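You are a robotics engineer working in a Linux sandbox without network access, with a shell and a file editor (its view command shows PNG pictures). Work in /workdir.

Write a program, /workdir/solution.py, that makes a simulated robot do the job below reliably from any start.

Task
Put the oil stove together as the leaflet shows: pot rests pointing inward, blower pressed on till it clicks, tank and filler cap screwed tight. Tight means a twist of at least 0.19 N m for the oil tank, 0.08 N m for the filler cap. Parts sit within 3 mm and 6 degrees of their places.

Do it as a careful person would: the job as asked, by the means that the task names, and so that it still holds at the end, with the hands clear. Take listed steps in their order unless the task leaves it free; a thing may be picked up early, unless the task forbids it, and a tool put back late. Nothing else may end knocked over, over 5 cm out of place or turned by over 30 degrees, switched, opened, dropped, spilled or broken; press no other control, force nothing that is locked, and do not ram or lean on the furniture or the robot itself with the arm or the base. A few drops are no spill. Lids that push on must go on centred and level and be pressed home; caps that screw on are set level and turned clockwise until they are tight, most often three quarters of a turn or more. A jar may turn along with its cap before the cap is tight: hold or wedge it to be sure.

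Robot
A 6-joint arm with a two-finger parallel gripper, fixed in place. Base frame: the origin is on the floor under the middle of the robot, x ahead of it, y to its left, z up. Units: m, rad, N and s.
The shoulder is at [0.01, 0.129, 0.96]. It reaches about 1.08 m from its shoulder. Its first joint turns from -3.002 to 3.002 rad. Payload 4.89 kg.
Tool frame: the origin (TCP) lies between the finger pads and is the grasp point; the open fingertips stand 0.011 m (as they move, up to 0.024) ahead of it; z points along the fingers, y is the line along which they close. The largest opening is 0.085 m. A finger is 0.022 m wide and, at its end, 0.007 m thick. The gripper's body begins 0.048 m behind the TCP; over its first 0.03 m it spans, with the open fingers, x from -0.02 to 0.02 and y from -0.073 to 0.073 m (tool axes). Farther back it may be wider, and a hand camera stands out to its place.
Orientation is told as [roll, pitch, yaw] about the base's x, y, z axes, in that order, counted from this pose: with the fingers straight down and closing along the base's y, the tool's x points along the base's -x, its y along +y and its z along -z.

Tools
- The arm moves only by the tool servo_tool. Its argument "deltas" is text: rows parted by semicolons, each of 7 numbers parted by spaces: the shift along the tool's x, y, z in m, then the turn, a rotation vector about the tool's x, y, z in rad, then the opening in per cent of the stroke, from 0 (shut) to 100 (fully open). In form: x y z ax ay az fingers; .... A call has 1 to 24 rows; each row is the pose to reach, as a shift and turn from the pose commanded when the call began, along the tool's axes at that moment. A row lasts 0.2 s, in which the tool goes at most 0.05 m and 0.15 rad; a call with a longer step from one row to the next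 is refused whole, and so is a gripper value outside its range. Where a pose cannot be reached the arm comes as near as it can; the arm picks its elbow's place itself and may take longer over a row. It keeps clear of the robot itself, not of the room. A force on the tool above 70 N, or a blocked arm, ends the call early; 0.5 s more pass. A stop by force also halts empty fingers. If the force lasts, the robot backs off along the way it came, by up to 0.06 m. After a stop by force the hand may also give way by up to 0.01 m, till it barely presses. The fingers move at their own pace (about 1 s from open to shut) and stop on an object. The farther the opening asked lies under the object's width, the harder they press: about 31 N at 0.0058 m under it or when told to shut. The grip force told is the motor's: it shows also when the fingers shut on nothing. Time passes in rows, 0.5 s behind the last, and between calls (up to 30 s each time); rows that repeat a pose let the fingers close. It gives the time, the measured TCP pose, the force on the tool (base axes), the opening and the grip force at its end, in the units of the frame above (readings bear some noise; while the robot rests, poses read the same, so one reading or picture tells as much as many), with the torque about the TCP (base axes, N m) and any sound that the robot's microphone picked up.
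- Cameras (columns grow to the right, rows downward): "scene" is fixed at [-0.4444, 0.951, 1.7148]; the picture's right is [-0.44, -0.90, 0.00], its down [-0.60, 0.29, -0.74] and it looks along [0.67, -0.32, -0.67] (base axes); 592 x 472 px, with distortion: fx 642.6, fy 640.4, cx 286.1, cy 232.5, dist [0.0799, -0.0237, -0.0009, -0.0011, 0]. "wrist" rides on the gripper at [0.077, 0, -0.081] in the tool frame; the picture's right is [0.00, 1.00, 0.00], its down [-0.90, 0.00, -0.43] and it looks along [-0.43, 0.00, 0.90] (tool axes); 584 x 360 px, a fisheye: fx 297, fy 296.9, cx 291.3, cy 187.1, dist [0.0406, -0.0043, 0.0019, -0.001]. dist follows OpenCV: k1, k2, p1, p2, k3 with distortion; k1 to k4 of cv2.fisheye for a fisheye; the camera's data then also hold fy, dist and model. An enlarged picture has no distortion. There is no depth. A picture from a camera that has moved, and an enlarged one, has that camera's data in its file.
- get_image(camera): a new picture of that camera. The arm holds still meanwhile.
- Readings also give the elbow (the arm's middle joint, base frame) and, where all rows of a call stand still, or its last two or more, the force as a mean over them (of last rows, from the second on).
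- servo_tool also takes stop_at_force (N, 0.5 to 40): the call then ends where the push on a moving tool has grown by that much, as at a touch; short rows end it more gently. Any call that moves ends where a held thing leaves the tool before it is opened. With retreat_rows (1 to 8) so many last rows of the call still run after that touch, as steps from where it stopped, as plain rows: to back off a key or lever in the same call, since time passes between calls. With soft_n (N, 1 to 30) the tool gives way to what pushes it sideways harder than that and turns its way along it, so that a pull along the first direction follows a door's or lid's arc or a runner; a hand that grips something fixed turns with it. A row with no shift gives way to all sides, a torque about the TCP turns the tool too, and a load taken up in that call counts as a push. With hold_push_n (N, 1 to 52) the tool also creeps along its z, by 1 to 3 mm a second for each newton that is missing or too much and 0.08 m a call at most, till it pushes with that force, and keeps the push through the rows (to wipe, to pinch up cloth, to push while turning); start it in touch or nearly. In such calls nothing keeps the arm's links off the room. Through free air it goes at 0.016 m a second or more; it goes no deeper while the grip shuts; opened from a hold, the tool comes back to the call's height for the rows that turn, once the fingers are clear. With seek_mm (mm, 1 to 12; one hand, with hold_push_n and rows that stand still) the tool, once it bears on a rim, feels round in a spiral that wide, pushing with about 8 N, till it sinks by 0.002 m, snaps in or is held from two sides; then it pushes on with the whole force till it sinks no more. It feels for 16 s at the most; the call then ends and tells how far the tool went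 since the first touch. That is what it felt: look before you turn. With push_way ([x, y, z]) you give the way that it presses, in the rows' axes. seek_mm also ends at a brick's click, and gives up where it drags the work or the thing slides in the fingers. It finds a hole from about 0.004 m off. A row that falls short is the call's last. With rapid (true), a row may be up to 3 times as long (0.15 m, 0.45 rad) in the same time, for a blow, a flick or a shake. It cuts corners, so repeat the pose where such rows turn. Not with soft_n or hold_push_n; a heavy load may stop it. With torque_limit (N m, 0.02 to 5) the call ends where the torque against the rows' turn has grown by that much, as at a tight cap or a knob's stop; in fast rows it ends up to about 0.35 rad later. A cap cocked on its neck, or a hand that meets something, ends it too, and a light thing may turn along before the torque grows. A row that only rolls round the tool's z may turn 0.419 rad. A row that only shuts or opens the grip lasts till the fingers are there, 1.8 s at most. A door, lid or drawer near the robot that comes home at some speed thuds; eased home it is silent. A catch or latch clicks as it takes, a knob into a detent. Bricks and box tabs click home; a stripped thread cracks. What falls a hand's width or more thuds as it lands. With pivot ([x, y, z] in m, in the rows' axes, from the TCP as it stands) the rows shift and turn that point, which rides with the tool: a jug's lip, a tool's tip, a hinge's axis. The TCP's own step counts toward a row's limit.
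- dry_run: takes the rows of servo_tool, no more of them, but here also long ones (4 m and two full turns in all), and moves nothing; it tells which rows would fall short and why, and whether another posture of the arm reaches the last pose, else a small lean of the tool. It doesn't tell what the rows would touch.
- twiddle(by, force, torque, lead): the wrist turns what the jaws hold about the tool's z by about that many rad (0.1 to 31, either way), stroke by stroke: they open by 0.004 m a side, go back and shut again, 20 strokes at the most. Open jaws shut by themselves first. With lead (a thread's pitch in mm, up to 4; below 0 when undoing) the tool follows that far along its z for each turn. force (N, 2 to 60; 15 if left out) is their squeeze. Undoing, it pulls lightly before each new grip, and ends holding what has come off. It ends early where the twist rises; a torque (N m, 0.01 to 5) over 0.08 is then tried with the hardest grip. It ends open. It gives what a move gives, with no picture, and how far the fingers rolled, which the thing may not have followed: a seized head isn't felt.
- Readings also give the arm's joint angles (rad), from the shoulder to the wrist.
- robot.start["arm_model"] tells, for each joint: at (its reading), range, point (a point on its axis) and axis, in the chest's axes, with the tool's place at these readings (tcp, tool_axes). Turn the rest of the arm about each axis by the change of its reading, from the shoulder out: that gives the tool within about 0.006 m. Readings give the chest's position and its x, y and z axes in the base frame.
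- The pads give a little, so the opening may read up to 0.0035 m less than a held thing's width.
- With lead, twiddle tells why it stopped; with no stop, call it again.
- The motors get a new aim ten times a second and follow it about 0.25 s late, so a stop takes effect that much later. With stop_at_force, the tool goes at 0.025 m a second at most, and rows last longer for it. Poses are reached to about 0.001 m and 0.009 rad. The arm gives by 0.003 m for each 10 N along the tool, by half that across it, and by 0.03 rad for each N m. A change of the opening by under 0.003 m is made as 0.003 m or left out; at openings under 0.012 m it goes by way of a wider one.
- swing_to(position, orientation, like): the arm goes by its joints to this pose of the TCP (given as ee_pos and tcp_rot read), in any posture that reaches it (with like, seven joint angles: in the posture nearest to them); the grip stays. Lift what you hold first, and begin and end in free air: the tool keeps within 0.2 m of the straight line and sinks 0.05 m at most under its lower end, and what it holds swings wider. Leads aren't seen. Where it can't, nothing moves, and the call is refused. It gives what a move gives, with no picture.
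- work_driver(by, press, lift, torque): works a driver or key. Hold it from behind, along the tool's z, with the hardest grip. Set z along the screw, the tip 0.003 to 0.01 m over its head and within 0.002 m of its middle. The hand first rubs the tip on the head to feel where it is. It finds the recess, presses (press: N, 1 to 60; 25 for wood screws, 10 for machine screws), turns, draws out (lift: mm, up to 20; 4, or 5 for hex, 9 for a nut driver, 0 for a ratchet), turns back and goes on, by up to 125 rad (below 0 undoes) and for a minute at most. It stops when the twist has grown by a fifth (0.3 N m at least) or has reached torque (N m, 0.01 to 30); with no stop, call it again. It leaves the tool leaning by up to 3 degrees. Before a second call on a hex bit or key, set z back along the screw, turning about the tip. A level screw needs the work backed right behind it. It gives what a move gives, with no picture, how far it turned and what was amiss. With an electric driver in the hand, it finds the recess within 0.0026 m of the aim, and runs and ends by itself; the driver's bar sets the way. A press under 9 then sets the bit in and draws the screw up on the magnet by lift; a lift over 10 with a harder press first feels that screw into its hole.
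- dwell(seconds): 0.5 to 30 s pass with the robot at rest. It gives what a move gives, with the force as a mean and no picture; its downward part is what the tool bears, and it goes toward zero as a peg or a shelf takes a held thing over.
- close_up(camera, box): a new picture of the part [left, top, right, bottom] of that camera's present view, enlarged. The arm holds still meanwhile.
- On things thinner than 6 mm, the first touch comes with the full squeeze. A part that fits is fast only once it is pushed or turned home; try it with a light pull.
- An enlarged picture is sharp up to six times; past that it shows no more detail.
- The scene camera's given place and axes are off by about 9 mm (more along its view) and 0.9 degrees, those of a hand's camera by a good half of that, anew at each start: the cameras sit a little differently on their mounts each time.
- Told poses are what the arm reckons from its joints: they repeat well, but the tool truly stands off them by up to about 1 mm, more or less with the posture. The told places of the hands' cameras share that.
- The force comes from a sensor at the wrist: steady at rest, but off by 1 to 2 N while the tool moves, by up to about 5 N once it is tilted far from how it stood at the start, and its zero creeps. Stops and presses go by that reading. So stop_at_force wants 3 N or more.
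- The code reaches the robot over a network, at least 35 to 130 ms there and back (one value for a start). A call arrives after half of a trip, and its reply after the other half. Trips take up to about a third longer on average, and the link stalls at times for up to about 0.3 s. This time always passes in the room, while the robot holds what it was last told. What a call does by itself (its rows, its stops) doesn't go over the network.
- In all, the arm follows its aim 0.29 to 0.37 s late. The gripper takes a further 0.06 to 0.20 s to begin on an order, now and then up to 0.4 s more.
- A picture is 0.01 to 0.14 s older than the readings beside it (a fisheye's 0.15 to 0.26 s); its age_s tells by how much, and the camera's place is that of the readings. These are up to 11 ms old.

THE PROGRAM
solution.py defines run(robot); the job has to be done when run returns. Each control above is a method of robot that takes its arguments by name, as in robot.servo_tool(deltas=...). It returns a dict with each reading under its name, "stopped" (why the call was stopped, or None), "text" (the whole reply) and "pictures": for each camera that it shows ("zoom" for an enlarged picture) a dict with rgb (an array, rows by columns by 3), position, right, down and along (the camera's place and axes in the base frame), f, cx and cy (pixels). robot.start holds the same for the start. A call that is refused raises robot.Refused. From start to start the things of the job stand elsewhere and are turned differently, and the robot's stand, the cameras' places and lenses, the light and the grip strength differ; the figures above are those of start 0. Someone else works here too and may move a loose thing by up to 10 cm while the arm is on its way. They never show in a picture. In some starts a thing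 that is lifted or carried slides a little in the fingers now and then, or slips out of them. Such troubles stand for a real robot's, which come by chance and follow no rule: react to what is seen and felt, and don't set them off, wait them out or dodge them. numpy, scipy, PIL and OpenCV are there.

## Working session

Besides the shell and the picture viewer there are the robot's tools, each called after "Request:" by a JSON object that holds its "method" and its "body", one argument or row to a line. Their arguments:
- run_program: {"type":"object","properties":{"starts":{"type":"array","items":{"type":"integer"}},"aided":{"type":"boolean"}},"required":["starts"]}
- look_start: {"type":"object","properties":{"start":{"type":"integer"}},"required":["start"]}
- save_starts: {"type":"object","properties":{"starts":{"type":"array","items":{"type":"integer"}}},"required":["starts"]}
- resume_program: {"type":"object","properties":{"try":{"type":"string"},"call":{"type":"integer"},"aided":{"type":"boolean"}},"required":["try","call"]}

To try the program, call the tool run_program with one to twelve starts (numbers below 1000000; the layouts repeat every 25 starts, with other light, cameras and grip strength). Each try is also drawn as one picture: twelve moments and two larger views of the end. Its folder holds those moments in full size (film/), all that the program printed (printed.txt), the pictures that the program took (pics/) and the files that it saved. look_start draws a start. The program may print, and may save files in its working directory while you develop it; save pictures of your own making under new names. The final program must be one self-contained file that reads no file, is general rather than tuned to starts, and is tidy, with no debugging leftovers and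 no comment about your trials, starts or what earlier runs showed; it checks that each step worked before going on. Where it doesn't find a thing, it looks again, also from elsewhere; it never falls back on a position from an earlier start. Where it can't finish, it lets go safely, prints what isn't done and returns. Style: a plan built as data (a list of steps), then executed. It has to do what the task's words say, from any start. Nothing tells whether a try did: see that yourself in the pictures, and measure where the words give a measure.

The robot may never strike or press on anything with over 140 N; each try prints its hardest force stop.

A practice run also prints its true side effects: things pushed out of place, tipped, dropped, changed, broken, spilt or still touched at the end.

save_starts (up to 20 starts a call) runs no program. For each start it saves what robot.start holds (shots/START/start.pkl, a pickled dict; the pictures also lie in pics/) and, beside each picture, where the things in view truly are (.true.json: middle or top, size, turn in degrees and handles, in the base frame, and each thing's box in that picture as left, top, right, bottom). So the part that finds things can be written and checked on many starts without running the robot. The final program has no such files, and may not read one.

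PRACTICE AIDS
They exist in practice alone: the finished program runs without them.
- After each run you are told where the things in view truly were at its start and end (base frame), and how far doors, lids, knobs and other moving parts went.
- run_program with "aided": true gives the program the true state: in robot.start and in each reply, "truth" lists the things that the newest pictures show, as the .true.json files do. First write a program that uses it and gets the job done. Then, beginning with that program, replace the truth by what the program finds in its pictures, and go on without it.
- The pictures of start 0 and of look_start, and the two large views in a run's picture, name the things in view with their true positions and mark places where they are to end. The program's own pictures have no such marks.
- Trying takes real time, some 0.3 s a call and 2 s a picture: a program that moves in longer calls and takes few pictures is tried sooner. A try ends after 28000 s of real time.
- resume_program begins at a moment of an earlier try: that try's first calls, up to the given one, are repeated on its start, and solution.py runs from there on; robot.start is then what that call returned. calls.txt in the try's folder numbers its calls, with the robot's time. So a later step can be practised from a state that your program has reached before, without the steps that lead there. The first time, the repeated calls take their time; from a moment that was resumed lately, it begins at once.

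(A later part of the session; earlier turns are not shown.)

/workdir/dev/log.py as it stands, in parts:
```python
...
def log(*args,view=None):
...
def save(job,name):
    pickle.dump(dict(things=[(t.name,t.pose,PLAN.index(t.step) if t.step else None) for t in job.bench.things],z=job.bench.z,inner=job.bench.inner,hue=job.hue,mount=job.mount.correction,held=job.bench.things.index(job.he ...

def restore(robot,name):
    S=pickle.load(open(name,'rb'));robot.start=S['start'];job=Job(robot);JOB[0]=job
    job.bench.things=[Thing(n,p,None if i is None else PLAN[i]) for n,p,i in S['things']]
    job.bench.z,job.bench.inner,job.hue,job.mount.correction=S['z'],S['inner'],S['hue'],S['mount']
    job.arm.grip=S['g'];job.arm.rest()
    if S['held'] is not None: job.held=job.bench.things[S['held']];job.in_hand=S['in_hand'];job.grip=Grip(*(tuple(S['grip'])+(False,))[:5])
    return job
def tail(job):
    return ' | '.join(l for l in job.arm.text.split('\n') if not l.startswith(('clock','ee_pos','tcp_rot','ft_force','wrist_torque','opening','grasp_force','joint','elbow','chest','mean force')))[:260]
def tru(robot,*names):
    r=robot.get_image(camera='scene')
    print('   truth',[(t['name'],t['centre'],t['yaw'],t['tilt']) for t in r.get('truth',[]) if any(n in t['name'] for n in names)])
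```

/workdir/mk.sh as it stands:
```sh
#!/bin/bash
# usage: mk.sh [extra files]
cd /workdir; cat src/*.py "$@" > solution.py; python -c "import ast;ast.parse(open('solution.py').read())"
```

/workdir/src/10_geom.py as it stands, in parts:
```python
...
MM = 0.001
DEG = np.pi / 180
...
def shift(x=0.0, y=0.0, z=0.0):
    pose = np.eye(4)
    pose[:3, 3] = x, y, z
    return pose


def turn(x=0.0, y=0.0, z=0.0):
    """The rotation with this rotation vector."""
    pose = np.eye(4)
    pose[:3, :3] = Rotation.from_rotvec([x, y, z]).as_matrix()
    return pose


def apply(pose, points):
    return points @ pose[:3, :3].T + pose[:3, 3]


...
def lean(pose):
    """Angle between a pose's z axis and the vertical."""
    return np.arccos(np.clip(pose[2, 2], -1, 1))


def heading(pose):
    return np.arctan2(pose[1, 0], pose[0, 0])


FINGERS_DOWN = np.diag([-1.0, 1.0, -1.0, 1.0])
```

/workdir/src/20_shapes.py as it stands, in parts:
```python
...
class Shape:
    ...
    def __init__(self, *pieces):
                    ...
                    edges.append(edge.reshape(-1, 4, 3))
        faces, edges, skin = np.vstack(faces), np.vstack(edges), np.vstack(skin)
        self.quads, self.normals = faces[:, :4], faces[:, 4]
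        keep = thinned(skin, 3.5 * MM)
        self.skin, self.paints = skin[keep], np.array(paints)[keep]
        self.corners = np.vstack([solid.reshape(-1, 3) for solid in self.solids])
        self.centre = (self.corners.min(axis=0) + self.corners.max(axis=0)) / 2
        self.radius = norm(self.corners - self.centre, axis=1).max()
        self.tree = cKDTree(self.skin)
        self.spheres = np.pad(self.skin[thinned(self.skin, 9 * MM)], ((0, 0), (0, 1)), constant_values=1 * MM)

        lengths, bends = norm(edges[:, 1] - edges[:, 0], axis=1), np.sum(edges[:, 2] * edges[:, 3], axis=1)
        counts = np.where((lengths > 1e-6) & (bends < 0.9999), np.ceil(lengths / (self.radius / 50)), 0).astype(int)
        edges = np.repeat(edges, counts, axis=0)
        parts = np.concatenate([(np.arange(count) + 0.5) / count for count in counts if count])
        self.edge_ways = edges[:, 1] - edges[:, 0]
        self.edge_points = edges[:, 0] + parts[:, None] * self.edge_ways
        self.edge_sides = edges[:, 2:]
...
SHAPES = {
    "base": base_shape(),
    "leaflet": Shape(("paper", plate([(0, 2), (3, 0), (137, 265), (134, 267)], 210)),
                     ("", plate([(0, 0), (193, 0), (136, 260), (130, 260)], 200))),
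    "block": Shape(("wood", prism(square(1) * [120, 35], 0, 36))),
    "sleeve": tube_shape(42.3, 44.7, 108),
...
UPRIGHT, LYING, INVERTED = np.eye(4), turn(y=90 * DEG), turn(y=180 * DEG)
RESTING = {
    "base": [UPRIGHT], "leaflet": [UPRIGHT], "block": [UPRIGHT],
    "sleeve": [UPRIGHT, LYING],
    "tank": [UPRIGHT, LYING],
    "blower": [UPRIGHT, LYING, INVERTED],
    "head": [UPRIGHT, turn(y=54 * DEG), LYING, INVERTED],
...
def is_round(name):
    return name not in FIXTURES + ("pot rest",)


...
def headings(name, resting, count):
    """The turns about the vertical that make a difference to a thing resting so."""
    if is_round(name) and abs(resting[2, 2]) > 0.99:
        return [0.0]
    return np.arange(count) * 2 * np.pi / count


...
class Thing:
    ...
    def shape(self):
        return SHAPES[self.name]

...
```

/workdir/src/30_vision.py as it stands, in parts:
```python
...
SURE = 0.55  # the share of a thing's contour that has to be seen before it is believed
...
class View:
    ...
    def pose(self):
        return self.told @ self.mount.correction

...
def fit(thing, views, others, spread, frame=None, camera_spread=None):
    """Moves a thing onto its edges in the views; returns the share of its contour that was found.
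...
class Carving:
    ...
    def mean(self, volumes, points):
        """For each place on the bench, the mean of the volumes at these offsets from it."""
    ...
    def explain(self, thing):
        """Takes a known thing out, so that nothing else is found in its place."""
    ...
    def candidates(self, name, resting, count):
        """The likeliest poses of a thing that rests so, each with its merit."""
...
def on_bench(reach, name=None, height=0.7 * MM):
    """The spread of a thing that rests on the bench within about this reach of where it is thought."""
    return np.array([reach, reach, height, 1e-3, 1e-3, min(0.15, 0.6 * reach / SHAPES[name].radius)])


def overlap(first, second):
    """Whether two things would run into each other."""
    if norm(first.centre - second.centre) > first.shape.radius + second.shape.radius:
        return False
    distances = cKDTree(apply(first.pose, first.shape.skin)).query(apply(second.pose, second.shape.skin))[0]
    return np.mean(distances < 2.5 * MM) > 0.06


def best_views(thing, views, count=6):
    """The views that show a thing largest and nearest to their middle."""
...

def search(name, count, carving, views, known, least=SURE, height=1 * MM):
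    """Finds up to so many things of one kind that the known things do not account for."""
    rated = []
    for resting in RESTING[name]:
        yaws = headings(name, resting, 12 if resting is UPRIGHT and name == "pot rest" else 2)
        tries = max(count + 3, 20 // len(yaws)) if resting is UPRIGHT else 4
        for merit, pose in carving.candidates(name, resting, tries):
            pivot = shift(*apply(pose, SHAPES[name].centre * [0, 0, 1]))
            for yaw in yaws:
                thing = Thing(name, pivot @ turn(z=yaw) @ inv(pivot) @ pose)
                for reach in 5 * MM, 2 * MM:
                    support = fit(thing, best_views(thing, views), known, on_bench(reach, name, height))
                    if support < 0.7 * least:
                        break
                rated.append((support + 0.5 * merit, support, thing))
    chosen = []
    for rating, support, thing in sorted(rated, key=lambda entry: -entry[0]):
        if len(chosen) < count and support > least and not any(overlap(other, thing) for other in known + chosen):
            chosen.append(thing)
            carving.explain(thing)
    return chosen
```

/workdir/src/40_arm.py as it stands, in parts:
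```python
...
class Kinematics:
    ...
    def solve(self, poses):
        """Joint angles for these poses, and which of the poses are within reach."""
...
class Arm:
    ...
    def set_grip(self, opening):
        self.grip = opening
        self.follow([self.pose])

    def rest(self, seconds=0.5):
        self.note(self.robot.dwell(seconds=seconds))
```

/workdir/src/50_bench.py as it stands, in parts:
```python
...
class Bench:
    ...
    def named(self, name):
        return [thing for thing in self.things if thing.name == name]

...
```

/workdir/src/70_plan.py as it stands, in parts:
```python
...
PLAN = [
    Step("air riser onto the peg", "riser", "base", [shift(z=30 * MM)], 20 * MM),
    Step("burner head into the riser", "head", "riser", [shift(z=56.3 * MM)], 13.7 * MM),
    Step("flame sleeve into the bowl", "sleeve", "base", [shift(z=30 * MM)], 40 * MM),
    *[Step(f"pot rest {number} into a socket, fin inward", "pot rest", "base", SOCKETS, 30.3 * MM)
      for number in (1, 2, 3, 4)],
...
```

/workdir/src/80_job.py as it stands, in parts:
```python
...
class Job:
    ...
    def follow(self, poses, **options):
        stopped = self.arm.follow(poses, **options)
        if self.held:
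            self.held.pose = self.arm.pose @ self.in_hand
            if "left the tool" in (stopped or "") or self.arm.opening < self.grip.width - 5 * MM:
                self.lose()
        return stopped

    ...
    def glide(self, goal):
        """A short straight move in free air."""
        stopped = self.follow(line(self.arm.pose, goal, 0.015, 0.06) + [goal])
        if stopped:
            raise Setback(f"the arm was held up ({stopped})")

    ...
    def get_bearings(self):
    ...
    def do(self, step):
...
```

```bash
cd /workdir && ls runs | tail -20 && cat load.py tp.py mont.py && ls shots | head -40
```

```text
002_start1
004_start5
005_start5
006_start5
007_start5
008_start0
008_start12
008_start18
008_start21
009_start10
009_start14
009_start22
009_start7
010_start25
010_start26
011_start5
012_start0
012_start5
013_start5
import glob,pickle,time
for f in sorted(glob.glob('/workdir/src/*.py')): exec(compile(open(f).read(),f,'exec'))
np.set_printoptions(precision=4,suppress=True,linewidth=200)
from mont import mont
NAMES={'stove base':'base','air riser':'riser','brass burner head':'head','flame sleeve':'sleeve','pot rest':'pot rest','battery blower':'blower','oil tank':'tank','filler cap':'cap','pot rest block':'block','leaflet':'leaflet'}
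def true_things(tr):
    out=[]
    for t in tr:
        n=NAMES[t['name']];yaw=t['yaw']*DEG+np.pi*(n=='pot rest')
        if n=='leaflet': out.append(Thing(n,shift(*t['centre'][:2],0.74)@turn(z=yaw+np.pi/2)@shift(-.0945)));continue
        out.append(Thing(n,shift(*t['centre'][:2],0.74)@turn(z=yaw)@shift(-SHAPES[n].centre[0])@stance(n,LYING if t['tilt']>45 else UPRIGHT)))
    return out
def draw(view,things,others=None):
    im=view.rgb[...,::-1].copy()
    for t in things:
        tr=Tracing(t,view,[o for o in (others or things) if o is not t],400)
        if len(tr.points)<3: continue
        tr.update(np.eye(4));off,st=tr.match(2.)
        for p,o,s in zip(tr.pixels,off,st): cv2.circle(im,tuple(np.round(p*16).astype(int)),14,(0,255,0) if abs(o)<1.5 and s>.2 else (0,0,255),-1,cv2.LINE_AA,4)
    return im
from load import *
import json,sys
for s in map(int,sys.argv[1:]):
    S=pickle.load(open(f'shots/{s}/start.pkl','rb'));k=Kinematics(S);B=Bench(k);P=Planner(B)
    tr={}
    for f in glob.glob(f'shots/{s}/**/*.true.json',recursive=True):
        t=json.load(open(f));t=t if isinstance(t,list) else t['things']
        for x in t: tr[(x['name'],tuple(x['centre']))]=x
    B.things=true_things(tr.values());base=B.named('base')[0]
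    xy=np.array([t.centre[:2] for t in B.things]);h=cv2.convexHull(xy.astype(np.float32))
    B.inner=np.array([p for p in itertools.product(np.arange(-1,1,.02),repeat=2) if cv2.pointPolygonTest(h,p,False)>0])
    out=[];t0=time.time();free=list(SOCKETS);tool=shift(*S['ee_pos'])@FINGERS_DOWN
    for st in PLAN:
        c=[t for t in B.named(st.part) if t.seat is None]
        if not c: out.append('none');continue
        part=min(c,key=lambda t:norm(t.centre[:2]));car=B.named(st.onto)[0];txt=''
        for i in range(4):
            seats=[car.pose@x for x in (free if st.part=='pot rest' else st.seats)]
            m=P.next_move(part,seats,st)
            if not m: txt+='FAIL';break
            tl=lambda p:int(round(np.arccos(np.clip(-(p@m.grip.tool)[2,2],-1,1))/DEG))
            txt+='%d>%d%s'%(tl(m.source),tl(m.goal),'' if m.final else ',')
            if m.final and st.twist: txt+='(%d)'%(P.stroke(part,m.grip,seats[0],.014)[1]/DEG)
            try:
                a=m.source@m.grip.tool;b=m.goal@m.grip.tool
                B.route(tool,a@shift(z=-m.grip.back),m.grip.opening)
                part.pose=shift(z=LIFT)@m.source
                w=B.route(shift(z=LIFT)@a,shift(z=st.entry+HOVER if m.final else LIFT)@b,m.grip.width,part);tool=b@shift(z=-m.grip.back)
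            except Setback as e: txt+='NOWAY'
            part.pose=m.goal
            if m.final:
                part.seat=1
                if st.part=='pot rest': free=[x for x in free if norm((car.pose@x-m.goal)[:3,3])>.01]
                break
        out.append(txt)
    print(s,' | '.join(out),'%.0fs'%(time.time()-t0),flush=True)
import sys,cv2,numpy as np
def mont(files,out,cols=3,scale=1.0,labels=None):
    ims=[cv2.imread(f) if isinstance(f,str) else f for f in files]
    h=max(i.shape[0] for i in ims);w=max(i.shape[1] for i in ims)
    rows=(len(ims)+cols-1)//cols
    M=np.zeros((rows*h,cols*w,3),np.uint8)
    for k,i in enumerate(ims):
        M[k//cols*h:k//cols*h+i.shape[0],k%cols*w:k%cols*w+i.shape[1]]=i
        t=labels[k] if labels else (files[k][-34:] if isinstance(files[k],str) else str(k))
        cv2.putText(M,t,(k%cols*w+3,k//cols*h+14),0,0.45,(0,255,255),1)
    if scale!=1: M=cv2.resize(M,None,fx=scale,fy=scale,interpolation=cv2.INTER_AREA if scale<1 else cv2.INTER_CUBIC)
    cv2.imwrite(out,M)
if __name__=='__main__':
    mont(sys.argv[4:],sys.argv[1],int(sys.argv[2]),float(sys.argv[3]))
0
1
10
11
12
13
14
15
16
17
18
19
2
20
21
22
23
24
3
4
5
6
7
8
9
```

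View /workdir/start0/pics/000_scene.png

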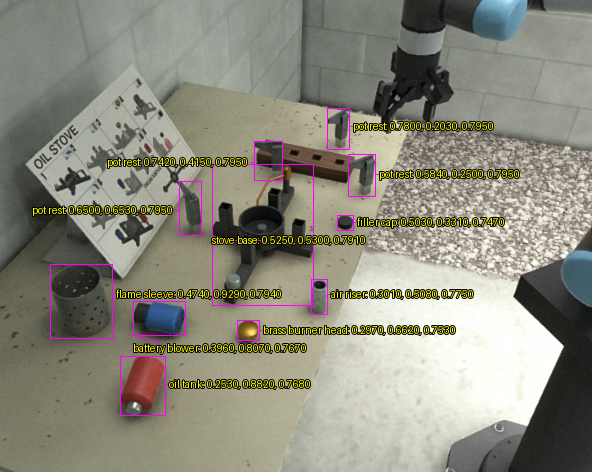

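```bash
cd /workdir && cat > dev/e3.py <<'EOF'

def run(robot):
    job=Job(robot);JOB[0]=job
    job.get_bearings()
    save(job,'state0.pkl')
    job.do(PLAN[8]);print(tail(job))
    save(job,'state9.pkl')
    log('tilt',lean(job.arm.pose@FINGERS_DOWN)/DEG, job.kinematics.solve(job.arm.pose)[0][0])
    tru(robot,'tank')
EOF
./mk.sh dev/log.py dev/e3.py
```

```text
(no output)
```

Request:
{"method": "run_program", "body": {
  "starts": [1],
  "aided": true
}}

```text
start 1: the program crashed; ended at 176 s after 77 calls; force stops 0; side effects: none; picture: runs/014_start1/film.png
truly, at the start (base frame, m): stove base middle [0.609, 0.552, 0.791], turned -48.0 degrees; air riser middle [0.415, 0.491, 0.775], turned -145.0 degrees; brass burner head middle [0.509, 0.788, 0.753], turned -41.0 degrees; flame sleeve middle [0.43, 0.975, 0.794], turned 11.0 degrees; pot rest middle [0.943, 0.545, 0.795], turned 122.0 degrees; pot rest middle [0.871, 0.435, 0.795], turned 133.0 degrees; pot rest middle [0.864, 0.328, 0.795], turned -29.0 degrees; pot rest middle [0.637, 0.275, 0.795], turned 15.0 degrees; battery blower middle [0.348, 0.779, 0.767], turned 87.0 degrees; oil tank middle [0.254, 0.672, 0.768], turned -97.0 degrees; filler cap middle [0.587, 0.325, 0.747], turned 113.0 degrees; pot rest block middle [0.773, 0.271, 0.758], turned 49.0 degrees
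truly, at the end (base frame, m): stove base middle [0.609, 0.552, 0.791], turned -48.0 degrees; air riser middle [0.415, 0.491, 0.775], turned -145.0 degrees; brass burner head middle [0.509, 0.788, 0.753], turned -41.0 degrees; flame sleeve middle [0.43, 0.975, 0.794], turned 11.0 degrees; pot rest middle [0.943, 0.545, 0.795], turned 122.0 degrees; pot rest middle [0.871, 0.435, 0.795], turned 133.0 degrees; pot rest middle [0.864, 0.328, 0.795], turned -29.0 degrees; pot rest middle [0.637, 0.275, 0.795], turned 15.0 degrees; battery blower middle [0.348, 0.779, 0.767], turned 87.0 degrees; oil tank middle [0.336, 0.612, 0.787], turned -122.0 degrees; filler cap middle [0.587, 0.325, 0.747], turned 113.0 degrees
eeve <429.3 974.6 739.4 mm -0.0 0.0 -1.0 deg>
found tank <250.3 643.9 766.9 mm -63.7 72.7 63.7 deg>
found blower <345.3 737.9 766.0 mm -67.2 70.6 67.2 deg>
found head <508.7 788.5 739.3 mm -0.1 0.0 -5.5 deg>
found pot rest <883.0 317.8 739.0 mm 0.0 -0.1 150.6 deg> <856.1 451.9 739.2 mm 0.0 -0.0 -47.2 deg> <658.2 281.2 738.9 mm 0.0 0.1 -164.8 deg> <931.5 563.6 738.6 mm -0.0 -0.0 -57.6 deg>
found riser <414.6 491.5 739.1 mm -0.0 -0.0 8.2 deg>
found cap <586.9 325.5 738.8 mm 0.0 0.0 -3.4 deg>
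missing [] #1
move False <250.3 643.9 766.9 mm -63.7 72.7 63.7 deg> <-1.3 0.0 56.7 mm 0.0 120.0 0.0 deg> <336.9 614.7 739.2 mm 0.0 0.0 60.0 deg>
loose tank 0.6043 #2
gripped 0.0556 0.056
lifted 0.0556 [0.31 0.52 -3.42]
held tank [0.784 0.979 0.976] <1.0 0.0 -1.1 mm 0.0 -3.3 -0.1 deg> #3
held tank [0.988 0.971 0.965] <0.6 -0.1 -0.2 mm -0.0 -0.0 -0.0 deg> #4
put down True -0.001006 [-0.7 -0.6 2.5]
loose tank 0.2904 #5
Setback: the tank is not where it was
check base 0.7359 1 <0.2 -0.0 -0.1 mm -0.0 0.0 0.0 deg>
check blower 0.8211 4 <0.1 0.0 -0.0 mm 0.1 0.0 0.0 deg>
check head 0.7021 2 <0.2 -0.1 -0.3 mm -0.0 0.0 -0.9 deg>
check riser 0.8533 4 <-0.1 -0.0 0.2 mm 0.0 0.0 -1.3 deg>
found tank
missing ['tank'] #6
check base 0.7418 5 <-0.0 0.0 -0.1 mm -0.0 0.0 0.0 deg>
check leaflet 0.7744 1 <0.8 -0.1 -1.1 mm 0.0 0.0 -0.0 deg>
check block 0.9509 4 <0.1 0.0 -0.0 mm 0.0 0.0 0.0 deg>
check sleeve 0.8679 3 <0.0 -0.1 0.2 mm -0.0 0.0 0.1 deg>
check blower 0.8084 6 <0.1 0.0 -0.1 mm 0.1 0.0 0.0 deg>
check head 0.7293 5 <0.1 -0.1 -0.3 mm -0.0 0.0 0.4 deg>
check pot rest 0.7907 3 <-0.2 -0.3 -0.2 mm -0.0 -0.0 0.1 deg>
check pot rest 0.7496 4 <0.0 0.2 -0.2 mm 0.0 -0.0 0.1 deg>
check pot rest 0.78 4 <-0.1 -0.0 0.6 mm -0.0 -0.0 0.0 deg>
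check pot rest 0.7665 2 <-0.2 -0.1 0.5 mm 0.0 0.0 -0.2 deg>
check riser 0.8398 6 <-0.1 -0.1 0.1 mm -0.0 0.0 -1.7 deg>
check cap 0.9138 5 <-0.1 -0.2 0.3 mm 0.0 0.0 1.6 deg>
found tank
missing ['tank'] #7
Traceback (most recent call last):
  File "solution.py", line 1367, in run
    job.do(PLAN[8]);print(tail(job))
    ~~~~~~^^^^^^^^^
  File "solution.py", line 1296, in do
    return self.attempt(step)
           ~~~~~~~~~~~~^^^^^^
  File "solution.py", line 1311, in attempt
    part = parts[0]
           ~~~~~^^^
IndexError: list index out of range
```

```bash
cd /workdir && ls runs/014_start1 && python mont.py v/m.png 3 0.8 runs/014_start1/o00[2-6].jpg
```

```text
calls.txt
film
film.png
o001.jpg
o002.jpg
o003.jpg
o004.jpg
o005.jpg
o006.jpg
o007.jpg
pics
printed.txt
solution.py
state0.pkl
```

View /workdir/v/m.png

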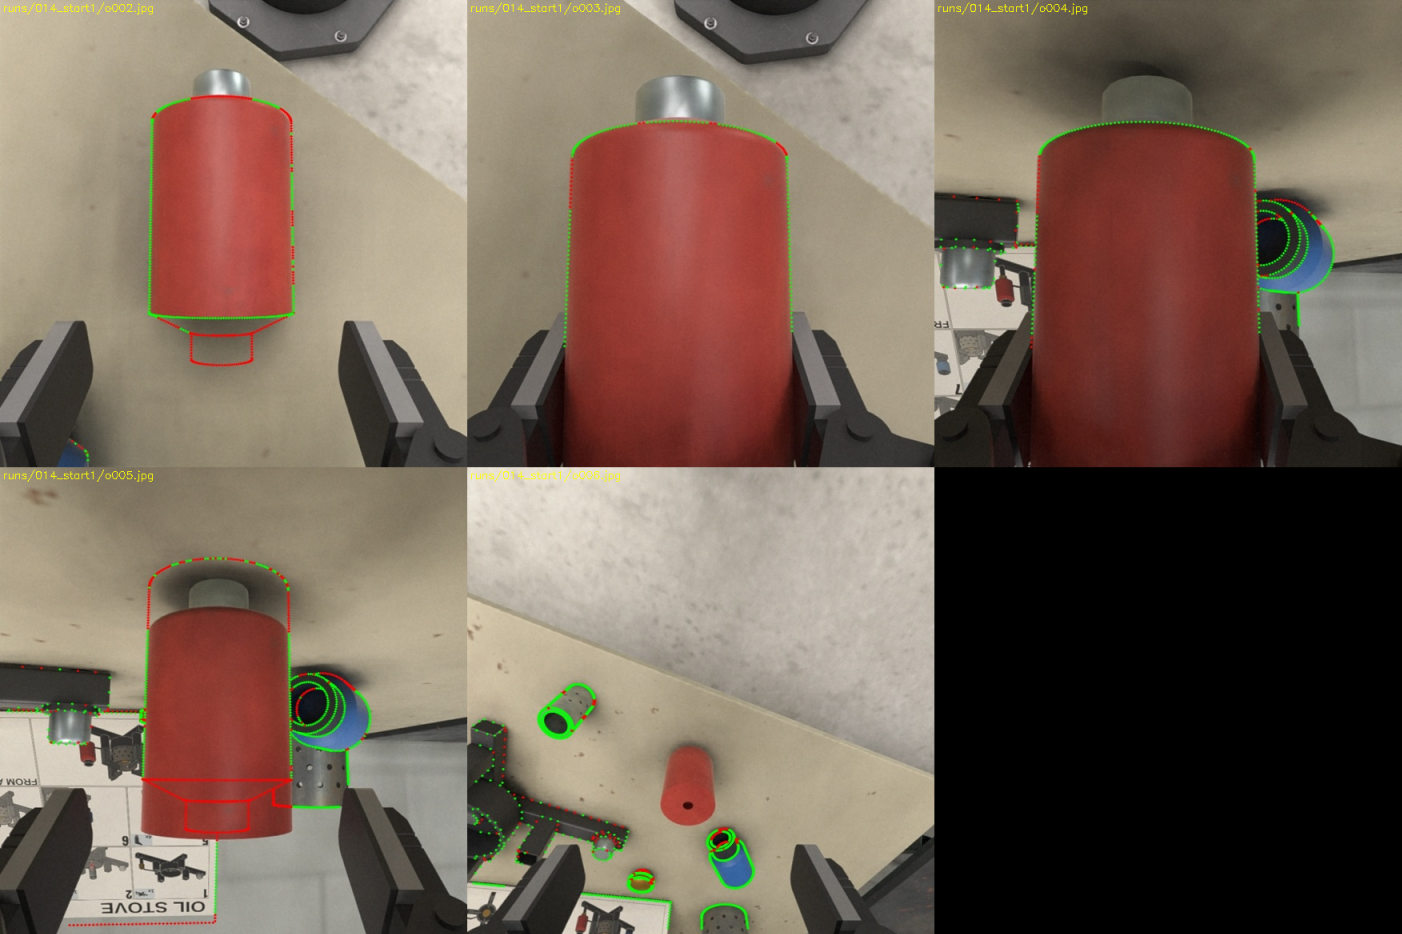

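```bash
cd /workdir && python - <<'EOF'
import re
p='src/20_shapes.py';s=open(p).read()
s=s.replace("""        self.tree = cKDTree(self.skin)
""","""        self.hub = self.skin[self.paints == max(set(paints), key=paints.count)].mean(axis=0) * [0, 0, 1]
        self.tree = cKDTree(self.skin)
""")
s=s.replace('''    "tank": [UPRIGHT, LYING],''','''    "tank": [UPRIGHT, LYING, INVERTED],''')
open(p,'w').write(s)
p='src/30_vision.py';s=open(p).read()
old=s[s.index("def search(name"):]
new='''def lookalikes(thing):
    """The poses that a thing on the bench is easily taken to have: turned about the bulk of it."""
    pivot = shift(*apply(thing.pose, thing.shape.hub))
    count = 12 if thing.name == "pot rest" and lean(thing.pose) < 0.1 else 2
    return [pivot @ turn(z=yaw) @ inv(pivot) @ thing.pose for yaw in headings(thing.name, thing.pose, count)]


def settle(thing, views, others, least, height=1 * MM):
    """Fits a roughly placed thing on the bench, giving up early if it is far from the least support."""
    for reach in 5 * MM, 2 * MM:
        support = fit(thing, views, others, on_bench(reach, thing.name, height))
        if support < 0.7 * least:
            break
    return support


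def search(name, count, carving, views, known, least=SURE, height=1 * MM):
    """Finds up to so many things of one kind that the known things do not account for."""
    rated = []
    for resting in RESTING[name]:
        tries = 4 if resting is not UPRIGHT else count + 3 if name == "pot rest" else 10 + 10 * is_round(name)
        for merit, place in carving.candidates(name, resting, tries):
            for pose in lookalikes(Thing(name, place)):
                thing = Thing(name, pose)
                support = settle(thing, best_views(thing, views), known, least, height)
                rated.append((support + 0.5 * merit, support, thing))
    chosen = []
    for rating, support, thing in sorted(rated, key=lambda entry: -entry[0]):
        if len(chosen) < count and support > least and not any(overlap(other, thing) for other in known + chosen):
            chosen.append(thing)
            carving.explain(thing)
    return chosen
'''
s=s.replace(old,new)
open(p,'w').write(s)
EOF
./mk.sh dev/log.py dev/e3.py; python -c "
from load import *
for n,s in SHAPES.items(): print(n,s.hub*1000,s.centre*1000)"
```

```text
base [-0.      0.     34.8693] [ 0.   0.  50.5]
leaflet [ 0.      0.     77.5016] [ 68.5   0.  133.5]
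block [ 0.      0.     18.2581] [ 0.  0. 18.]
sleeve [ 0.     -0.     53.8646] [ 0.  0. 54.]
tank [-0.     -0.     39.1509] [ 0.   0.  46.8]
blower [ 0.     -0.     57.4181] [ 0.  0. 42.]
head [ 0.     -0.     15.9201] [ 0.   0.  13.5]
pot rest [ 0.      0.     64.5131] [21.8  0.  55. ]
riser [ 0.     -0.     36.2599] [ 0.  0. 35.]
cap [-0.     -0.      9.2442] [0.  0.  7.5]
```

Request:
{"method": "run_program", "body": {
  "starts": [1],
  "aided": true
}}

```text
start 1: the program ran to its end; ended at 148 s after 62 calls; force stops 0; side effects: stove tank is still touched; picture: runs/015_start1/film.png
truly, at the start (base frame, m): stove base middle [0.609, 0.552, 0.791], turned -48.0 degrees; air riser middle [0.415, 0.491, 0.775], turned -145.0 degrees; brass burner head middle [0.509, 0.788, 0.753], turned -41.0 degrees; flame sleeve middle [0.43, 0.975, 0.794], turned 11.0 degrees; pot rest middle [0.943, 0.545, 0.795], turned 122.0 degrees; pot rest middle [0.871, 0.435, 0.795], turned 133.0 degrees; pot rest middle [0.864, 0.328, 0.795], turned -29.0 degrees; pot rest middle [0.637, 0.275, 0.795], turned 15.0 degrees; battery blower middle [0.348, 0.779, 0.767], turned 87.0 degrees; oil tank middle [0.254, 0.672, 0.768], turned -97.0 degrees; filler cap middle [0.587, 0.325, 0.747], turned 113.0 degrees; pot rest block middle [0.773, 0.271, 0.758], turned 49.0 degrees
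truly, at the end (base frame, m): stove base middle [0.609, 0.552, 0.791], turned -48.0 degrees; air riser middle [0.415, 0.491, 0.775], turned -145.0 degrees; brass burner head middle [0.509, 0.788, 0.753], turned -41.0 degrees; flame sleeve middle [0.43, 0.975, 0.794], turned 11.0 degrees; pot rest middle [0.943, 0.545, 0.795], turned 122.0 degrees; pot rest middle [0.871, 0.435, 0.795], turned 133.0 degrees; pot rest middle [0.864, 0.328, 0.795], turned -29.0 degrees; pot rest middle [0.637, 0.275, 0.795], turned 15.0 degrees; battery blower middle [0.348, 0.779, 0.767], turned 87.0 degrees; oil tank middle [0.72, 0.43, 0.887], turned -3.0 degrees; filler cap middle [0.587, 0.325, 0.747], turned 113.0 degrees; pot rest block middle [0.773, 0.271, 0.758], turned 49.0 degrees; leaflet middle [0.727, 0.841, 0.873], turned -34.0 degrees
calibrated 0.7697 0.7391
check base 0.7768 6 <0.0 0.0 -0.0 mm 0.0 -0.0 -0.0 deg>
found leaflet <674.1 762.0 742.0 mm -0.0 0.0 56.2 deg>
found block <772.5 272.1 738.8 mm 0.1 -0.0 49.2 deg>
found sleeve <429.4 975.1 739.0 mm -0.0 0.0 1.2 deg>
found tank <260.2 718.7 766.8 mm 74.8 65.5 -74.8 deg>
found blower <345.3 738.1 765.9 mm -67.1 70.7 67.1 deg>
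found head <508.6 788.6 739.1 mm -0.1 -0.0 3.7 deg>
found pot rest <856.2 452.1 739.0 mm 0.1 -0.0 -47.2 deg> <883.1 318.0 738.9 mm 0.0 -0.1 150.6 deg> <658.3 281.2 738.6 mm 0.0 0.0 -164.7 deg> <931.2 563.7 738.7 mm -0.0 -0.0 -57.7 deg>
found riser <414.7 491.6 739.1 mm -0.1 -0.0 4.9 deg>
found cap <587.0 325.5 738.6 mm 0.0 0.0 -4.0 deg>
missing [] #1
move False <260.2 718.7 766.8 mm 74.8 65.5 -74.8 deg> <-0.9 0.0 57.1 mm 0.0 140.0 0.0 deg> <335.2 614.5 739.1 mm 0.0 0.0 60.0 deg>
loose tank 0.7006 #2
gripped 0.0556 0.056
lifted 0.0556 [-1.36 -1.11 -1.12]
held tank [0.996 0.994 0.994] <0.1 -0.4 0.4 mm -0.2 0.2 0.2 deg> #3
held tank [0.988 0.988 0.988] <0.2 -0.0 -0.2 mm 0.0 0.1 -0.0 deg> #4
put down True -9.582e-05 [-0.2 -0.9 -0.6]
loose tank 0.7974 #5
move True <335.5 614.5 739.3 mm 0.0 0.0 60.6 deg> <0.0 0.0 57.5 mm 0.0 180.0 0.0 deg> <719.9 430.6 834.1 mm 0.0 -0.0 177.4 deg>
loose tank 0.8942 #6
gripped 0.0556 0.056
lifted 0.0556 [-0.01 0.07 -3.3]
held tank [0.796 0.793 0.794] <-0.2 0.1 -0.3 mm -0.1 -0.0 0.0 deg> #7
held tank [0.781 0.777 0.789] <0.2 -0.7 0.2 mm 0.1 0.1 0.0 deg> #8
carrier 0.4994 <-0.5 -0.0 -0.1 mm -0.0 0.0 0.0 deg> #9
held tank [0.778 0.774 0.77] <-0.1 0.4 0.0 mm 0.0 0.0 0.0 deg> #10
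carrier 0.5501 <0.2 -0.4 -0.0 mm -0.0 0.0 0.0 deg> #11
inserted True <0.1 0.2 4.2 mm 0.1 -0.1 0.2 deg> [-0.1 0.5 -1.7]
stopped in row 11: the force on the tool changed by as much as was asked; the commanded pose now lies on the row's line, as far along as the tool got
tilt 0.2562 [0.407 0.796 1.08 1.88 1.57 -2.69]
   truth [('oil tank', [0.72, 0.43, 0.887], -3.0, 0)]
```

```bash
cd /workdir && tail -5 runs/015_start1/calls.txt | cut -c1-200; cat > dev/e4.py <<'EOF'

def run(robot):
    job=restore(robot,'/workdir/runs/015_start1/state9.pkl');arm=job.arm
    base=job.bench.named('base')[0]
    a=0
    for k in range(20):
        p=job.held.pose;piv=shift(*p[:3,3])
        goal=lambda t:piv@turn(z=-t)@inv(piv)@arm.pose
        way=arm.pose[:3,:3].T@[0,0,-1.]
        st=job.follow([goal(.13),goal(.26),goal(.26)],hold_push_n=4,torque_limit=0.3)
        a+=.26
        log(round(a/DEG),'z',(inv(base.pose)@job.held.pose)[:3,3]*1000,arm.force,arm.torque,tail(job)[:100])
        if st and 'torque' in st: break
    tru(robot,'tank')
    save(job,'s.pkl')
EOF
./mk.sh dev/log.py dev/e4.py
```

```text
58 143.6 s servo_tool
59 143.7 s close_up
60 145.2 s servo_tool
61 148.1 s servo_tool
62 148.2 s get_image
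```

Request:
{"method": "resume_program", "body": {
  "try": "015_start1",
  "call": 62,
  "aided": true
}}

```text
start 1: the program ran to its end; ended at 176 s after 22 calls; force stops 0; side effects: stove tank is still touched; picture: runs/016_start1/film.png
truly, at the start (base frame, m): stove base middle [0.609, 0.552, 0.791], turned -48.0 degrees; air riser middle [0.415, 0.491, 0.775], turned -145.0 degrees; brass burner head middle [0.509, 0.788, 0.753], turned -41.0 degrees; flame sleeve middle [0.43, 0.975, 0.794], turned 11.0 degrees; pot rest middle [0.943, 0.545, 0.795], turned 122.0 degrees; pot rest middle [0.871, 0.435, 0.795], turned 133.0 degrees; pot rest middle [0.864, 0.328, 0.795], turned -29.0 degrees; pot rest middle [0.637, 0.275, 0.795], turned 15.0 degrees; battery blower middle [0.348, 0.779, 0.767], turned 87.0 degrees; oil tank middle [0.254, 0.672, 0.768], turned -97.0 degrees; filler cap middle [0.587, 0.325, 0.747], turned 113.0 degrees; pot rest block middle [0.773, 0.271, 0.758], turned 49.0 degrees
truly, at the end (base frame, m): stove base middle [0.609, 0.552, 0.791], turned -48.0 degrees; air riser middle [0.415, 0.491, 0.775], turned -145.0 degrees; brass burner head middle [0.509, 0.788, 0.753], turned -41.0 degrees; flame sleeve middle [0.43, 0.975, 0.794], turned 11.0 degrees; pot rest middle [0.943, 0.545, 0.795], turned 122.0 degrees; pot rest middle [0.871, 0.435, 0.795], turned 133.0 degrees; pot rest middle [0.864, 0.328, 0.795], turned -29.0 degrees; pot rest middle [0.637, 0.275, 0.795], turned 15.0 degrees; battery blower middle [0.348, 0.779, 0.767], turned 87.0 degrees; oil tank middle [0.72, 0.43, 0.885], turned 59.0 degrees; filler cap middle [0.587, 0.325, 0.747], turned 113.0 degrees; pot rest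 block middle [0.773, 0.271, 0.758], turned 49.0 degrees; leaflet middle [0.727, 0.841, 0.873], turned -34.0 degrees
15 z [165 0.0142 97.2] [0.1 0.3 3] [-0.11 -0.01 0.05] 
30 z [165 0.0976 97.2] [0.7 0.4 0.6] [-0.02 0.05 0.02] 
45 z [165 0.278 97.1] [0.3 -0.1 0.5] [0.02 0.01 0.01] 
60 z [165 0.449 97.1] [0.7 0.5 0.9] [-0.01 0.03 0] 
74 z [165 0.565 97] [0.3 0.3 0.5] [-0.03 -0.02 0.01] 
89 z [165 0.624 96.9] [0.3 0.1 1.1] [-0.02 -0.01 0.05] 
104 z [165 0.694 96.9] [0.3 0.2 1] [-0.01 -0.03 0.04] 
119 z [166 0.757 96.7] [0.4 0.1 3.1] [-0.03 0.05 0.04] 
134 z [166 0.678 96.7] [4.1 1.2 0.7] [0.01 0.05 0.04] 
149 z [166 0.661 96.6] [3.9 1.3 0.6] [-0.02 0.03 0.06] 
164 z [166 0.685 96.5] [0.8 -2.9 1.4] [0.02 0 0.06] 
179 z [166 0.52 96.5] [0.8 -2.9 1.1] [0.05 0.02 0.06] 
194 z [166 0.353 96.4] [0.9 -2.4 1.4] [0 0.02 0.04] 
209 z [166 0.186 96.3] [0.8 -2.6 1.1] [0.05 0 0.06] 
223 z [166 -0.117 96.3] [0.5 -2.7 1.1] [0.06 -0.06 0.07] 
238 z [166 -0.264 96.2] [0.6 -2.6 0.5] [0.01 -0.05 0.05] 
253 z [166 -0.329 96.2] [-2.4 -4.1 0.8] [0.05 -0.05 0.06] 
268 z [166 -0.457 96.1] [-2.5 -4.3 1.1] [0 -0.03 0.07] 
283 z [166 -0.493 96] [-2.5 -3.9 0.7] [-0.19 -0.07 0.05] 
298 z [165 -0.542 96] [-2.8 -4 1] [-0.24 -0.11 0.02] 
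   truth [('oil tank', [0.72, 0.43, 0.885], 59.0, 0)]
```

```bash
cd /workdir && cat > dev/e4.py <<'EOF'

def run(robot):
    job=restore(robot,'/workdir/runs/016_start1/s.pkl');arm=job.arm
    base=job.bench.named('base')[0]
    part=job.held;job.held=None
    arm.set_grip(job.grip.opening)
    piv=shift(*(base.pose@shift(.165))[:3,3])
    job.follow([piv@turn(z=t)@inv(piv)@arm.pose for t in np.linspace(0,5.2,50)])
    arm.set_grip(.046);arm.rest()
    log(arm.force,arm.torque)
    job.held=part
    a=0
    for k in range(20):
        goal=lambda t:piv@turn(z=-t)@inv(piv)@arm.pose
        st=job.follow([goal(.13),goal(.26),goal(.26)],hold_push_n=3,torque_limit=0.3)
        a+=.26
        log(round(a/DEG),'z',(inv(base.pose)@job.held.pose)[:3,3]*1000,arm.force,arm.torque,tail(job)[:160])
        if st or arm.torque[2]>.35: break
    tru(robot,'tank')
    save(job,'s.pkl')
EOF
./mk.sh dev/log.py dev/e4.py
```

```text
(no output)
```

Request:
{"method": "resume_program", "body": {
  "try": "016_start1",
  "call": 84,
  "aided": true
}}

```text
start 1: the program ran to its end; ended at 220 s after 28 calls; force stops 0; side effects: stove tank is still touched; picture: runs/017_start1/film.png
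truly, at the start (base frame, m): stove base middle [0.609, 0.552, 0.791], turned -48.0 degrees; air riser middle [0.415, 0.491, 0.775], turned -145.0 degrees; brass burner head middle [0.509, 0.788, 0.753], turned -41.0 degrees; flame sleeve middle [0.43, 0.975, 0.794], turned 11.0 degrees; pot rest middle [0.943, 0.545, 0.795], turned 122.0 degrees; pot rest middle [0.871, 0.435, 0.795], turned 133.0 degrees; pot rest middle [0.864, 0.328, 0.795], turned -29.0 degrees; pot rest middle [0.637, 0.275, 0.795], turned 15.0 degrees; battery blower middle [0.348, 0.779, 0.767], turned 87.0 degrees; oil tank middle [0.254, 0.672, 0.768], turned -97.0 degrees; filler cap middle [0.587, 0.325, 0.747], turned 113.0 degrees; pot rest block middle [0.773, 0.271, 0.758], turned 49.0 degrees
truly, at the end (base frame, m): stove base middle [0.609, 0.552, 0.791], turned -48.0 degrees; air riser middle [0.415, 0.491, 0.775], turned -145.0 degrees; brass burner head middle [0.509, 0.788, 0.753], turned -41.0 degrees; flame sleeve middle [0.43, 0.975, 0.794], turned 11.0 degrees; pot rest middle [0.943, 0.545, 0.795], turned 122.0 degrees; pot rest middle [0.871, 0.435, 0.795], turned 133.0 degrees; pot rest middle [0.864, 0.328, 0.795], turned -29.0 degrees; pot rest middle [0.637, 0.275, 0.795], turned 15.0 degrees; battery blower middle [0.348, 0.779, 0.767], turned 87.0 degrees; oil tank middle [0.72, 0.43, 0.884], turned 122.0 degrees; filler cap middle [0.587, 0.325, 0.747], turned 113.0 degrees; pot rest block middle [0.773, 0.271, 0.758], turned 49.0 degrees; leaflet middle [0.727, 0.841, 0.873], turned -34.0 degrees
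[-0.16 -2.88 1.11] [-0.01 0.01 -0.02]
15 z [165 -0.143 95.2] [0 0.9 2.8] [-0.33 -0.04 0.04] 
30 z [165 0.177 95.1] [1.1 0.9 3.3] [-0.27 0.06 0.05] 
45 z [165 0.271 95.1] [1.3 1.7 3.5] [-0.24 0.02 0.05] 
60 z [165 0.485 95] [1.1 0.8 0.6] [-0.01 0.01 -0.02] 
74 z [165 0.704 94.9] [2.5 1.8 2.3] [-0.04 0.02 0.03] 
89 z [165 0.936 94.9] [1.9 1.2 3.7] [-0.05 0.06 0.05] 
104 z [165 0.99 94.8] [3 1.3 2.4] [-0.04 0.07 0.05] 
119 z [166 1.06 94.7] [3.5 1.3 2.6] [-0.02 0.05 0.05] 
134 z [166 1.15 94.7] [3.4 1.3 2.6] [-0.03 0.01 0.04] 
149 z [166 1.16 94.6] [3 0.8 2.8] [-0.05 -0.02 0.03] 
164 z [167 1.29 94.5] [5.7 4.5 1.8] [-0.02 -0.07 0.06] 
179 z [167 0.819 94.5] [5.7 3.6 2] [0.24 -0.12 0.06] 
194 z [167 0.474 94.4] [5.5 3.5 3.7] [0.24 -0.1 0.07] 
209 z [167 0.0955 94.4] [5.4 2.9 3.2] [0.29 -0.12 0.04] 
223 z [167 -0.235 94.3] [5.1 3.5 1] [0.19 -0.16 0.03] 
238 z [167 -0.525 94.2] [5.6 4.2 2.6] [0.13 -0.13 0.04] 
253 z [167 -0.86 94.2] [5.3 3.9 3.1] [0.01 -0.19 0.05] 
268 z [166 -1.48 94.1] [3.6 1.9 3.6] [0.06 -0.14 0.06] 
283 z [166 -1.77 94] [5.5 4.1 3.2] [-0.05 -0.17 0.05] 
298 z [166 -1.86 94] [5.5 4 3.6] [-0.02 -0.17 0.05] 
   truth [('oil tank', [0.72, 0.43, 0.884], 122.0, 0)]
```

```bash
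cd /workdir && cat > dev/e4.py <<'EOF'

def run(robot):
    job=restore(robot,'/workdir/runs/017_start1/s.pkl');arm=job.arm
    base=job.bench.named('base')[0]
    part=job.held;job.held=None
    arm.set_grip(job.grip.opening)
    piv=shift(*(base.pose@shift(.165))[:3,3])
    t=piv.copy();t[2,3]=arm.pose[2,3];t=t@turn(z=heading(arm.pose@FINGERS_DOWN))@FINGERS_DOWN
    job.glide(t)
    job.follow([piv@turn(z=a)@inv(piv)@t for a in np.linspace(0,5.2,50)])
    arm.set_grip(.046);arm.rest()
    log(arm.force,arm.torque)
    job.held=part
    a=0
    for k in range(34):
        st=job.follow([arm.pose@turn(z=.15)@shift(z=.15/6.28*.0015)]*3)
        a+=.15
        log(round(a/DEG),'z',(inv(base.pose)@job.held.pose)[:3,3]*1000,arm.force,arm.torque,tail(job)[:160])
        if st or arm.torque[2]>.6: break
    tru(robot,'tank')
    save(job,'s.pkl')
EOF
./mk.sh dev/log.py dev/e4.py
```

```text
(no output)
```

Request:
{"method": "resume_program", "body": {
  "try": "017_start1",
  "call": 112,
  "aided": true
}}

```text
start 1: the program ran to its end; ended at 283 s after 43 calls; force stops 0; side effects: stove tank is still touched; picture: runs/018_start1/film.png
truly, at the start (base frame, m): stove base middle [0.609, 0.552, 0.791], turned -48.0 degrees; air riser middle [0.415, 0.491, 0.775], turned -145.0 degrees; brass burner head middle [0.509, 0.788, 0.753], turned -41.0 degrees; flame sleeve middle [0.43, 0.975, 0.794], turned 11.0 degrees; pot rest middle [0.943, 0.545, 0.795], turned 122.0 degrees; pot rest middle [0.871, 0.435, 0.795], turned 133.0 degrees; pot rest middle [0.864, 0.328, 0.795], turned -29.0 degrees; pot rest middle [0.637, 0.275, 0.795], turned 15.0 degrees; battery blower middle [0.348, 0.779, 0.767], turned 87.0 degrees; oil tank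 middle [0.254, 0.672, 0.768], turned -97.0 degrees; filler cap middle [0.587, 0.325, 0.747], turned 113.0 degrees; pot rest block middle [0.773, 0.271, 0.758], turned 49.0 degrees
truly, at the end (base frame, m): stove base middle [0.609, 0.552, 0.791], turned -48.0 degrees; air riser middle [0.415, 0.491, 0.775], turned -145.0 degrees; brass burner head middle [0.509, 0.788, 0.753], turned -41.0 degrees; flame sleeve middle [0.43, 0.975, 0.794], turned 11.0 degrees; pot rest middle [0.943, 0.545, 0.795], turned 122.0 degrees; pot rest middle [0.871, 0.435, 0.795], turned 133.0 degrees; pot rest middle [0.864, 0.328, 0.795], turned -29.0 degrees; pot rest middle [0.637, 0.275, 0.795], turned 15.0 degrees; battery blower middle [0.348, 0.779, 0.767], turned 87.0 degrees; oil tank middle [0.72, 0.43, 0.883], turned -171.0 degrees; filler cap middle [0.587, 0.325, 0.747], turned 113.0 degrees; pot rest block middle [0.773, 0.271, 0.758], turned 49.0 degrees; leaflet middle [0.727, 0.841, 0.873], turned -34.0 degrees
[-0.48 -2.84 1.06] [-0.12 0.01 -0.01]
9 z [165 -0.519 93.3] [0.38 -2.28 0.46] [-0.04 -0.01 0.05] 
17 z [165 -0.455 93.2] [0.77 0.19 0.23] [-0.02 0.1 0.03] 
26 z [165 -0.362 93.2] [0.16 0.37 0.23] [0.05 -0.02 0.02] 
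34 z [165 -0.212 93.2] [0.2 0.45 0.17] [-0.01 -0.05 0.03] 
43 z [165 -0.121 93.1] [0.52 0.6 0.21] [-0.05 0.03 -0.01] 
52 z [165 -0.0343 93.1] [0.28 0.47 0.31] [-0.06 -0.02 0.01] 
60 z [165 0.126 93.1] [0.23 0.13 0.07] [0.04 -0.05 0.02] 
69 z [165 0.11 93] [0.57 0.11 0.24] [-0.01 0.03 0.01] 
77 z [165 0.177 93] [0.25 0.08 0.21] [0.01 0.01 0.02] 
86 z [165 0.268 93.2] [0.52 0.07 0.31] [-0.04 0.04 0.02] 
95 z [165 0.318 93.1] [0.53 0.07 0.06] [-0.01 0.03 0.02] 
103 z [165 0.394 93.1] [2.74 1.1 0.35] [0.02 0 0.04] 
112 z [165 0.392 93] [3.53 1.44 0.11] [-0.08 0.03 0.03] 
120 z [165 0.405 93] [3.22 1.24 0.05] [-0.02 -0.02 0.05] 
129 z [165 0.278 93] [3.47 1.25 0.26] [-0.02 -0.2 0.02] 
138 z [166 0.362 92.9] [3.52 1.27 0.17] [0 0.01 0.04] 
146 z [166 0.212 92.9] [4.1 -0.48 0.39] [-0.01 0.04 0.03] 
155 z [166 0.228 93.2] [3.96 -1.13 0.31] [0 -0.02 0.05] 
163 z [166 0.0189 93.1] [3.62 -1.06 0.51] [0 -0.08 0.06] 
172 z [166 0.0227 93.1] [3.75 -1.26 0.46] [0 0.01 0.04] 
180 z [166 -0.178 93.1] [3.99 -1.24 0.07] [0 -0.03 0.04] 
189 z [166 -0.203 93] [3.61 -0.86 0.22] [-0.06 -0.06 0.04] 
198 z [166 -0.413 93] [4.11 -0.65 0.46] [-0.07 -0.01 0.03] 
206 z [166 -0.344 92.8] [3.83 -0.6 0.34] [-0.1 -0.01 0.03] 
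215 z [166 -0.462 92.7] [4.24 -0.37 0.4] [-0.22 0.02 0.04] 
223 z [166 -0.613 92.7] [4.59 -0.32 0.26] [-0.22 0.01 0.04] 
232 z [166 -0.597 92.7] [0.88 -2.19 0.16] [-0.01 -0.07 0.03] 
241 z [166 -0.65 92.6] [1 -2.07 0.36] [-0.04 -0.04 0.04] 
249 z [166 -0.744 92.6] [1.17 -2.2 0.19] [0 -0.04 0.05] 
258 z [166 -0.808 92.5] [1 -2.58 0.33] [-0.1 -0.04 0.03] 
266 z [166 -0.925 92.5] [0.9 -2.47 0.28] [-0.04 -0.02 0.03] 
275 z [166 -0.901 92.4] [0.65 -2.69 0.42] [-0.12 -0.04 0.02] 
284 z [166 -0.879 92.3] [1.04 -2.54 0.41] [-0.08 -0.03 0.06] 
292 z [165 -0.922 92.3] [1.07 -2.68 0.26] [-0.05 -0.02 0.03] 
   truth [('oil tank', [0.72, 0.43, 0.883], -171.0, 0)]
```

```bash
cd /workdir && cat > dev/e4.py <<'EOF'

def run(robot):
    job=restore(robot,'/workdir/runs/018_start1/s.pkl');arm=job.arm
    base=job.bench.named('base')[0]
    part=job.held;job.held=None
    piv=shift(*(base.pose@shift(.165))[:3,3])
    for stroke in range(2):
        arm.set_grip(job.grip.opening)
        t=piv.copy();t[2,3]=arm.pose[2,3];t=t@turn(z=heading(arm.pose@FINGERS_DOWN))@FINGERS_DOWN
        job.glide(t)
        job.follow([piv@turn(z=a)@inv(piv)@t for a in np.linspace(0,5.1,50)])
        arm.set_grip(.046);arm.rest()
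        log(arm.force,arm.torque)
        a=0;out=[]
        for k in range(34):
            st=job.follow([arm.pose@turn(z=.15)@shift(z=.15/6.28*.0015)]*3)
            a+=.15
            out.append('%d:%.2f'%(round(a/DEG),arm.torque[2]))
            if st or arm.torque[2]>.5: break
        log(' '.join(out),arm.force,tail(job)[:160])
        tru(robot,'tank')
        if k<33: break
    arm.rest();log(arm.torque)
    job.held=part
    save(job,'s.pkl')
EOF
./mk.sh dev/log.py dev/e4.py
```

```text
(no output)
```

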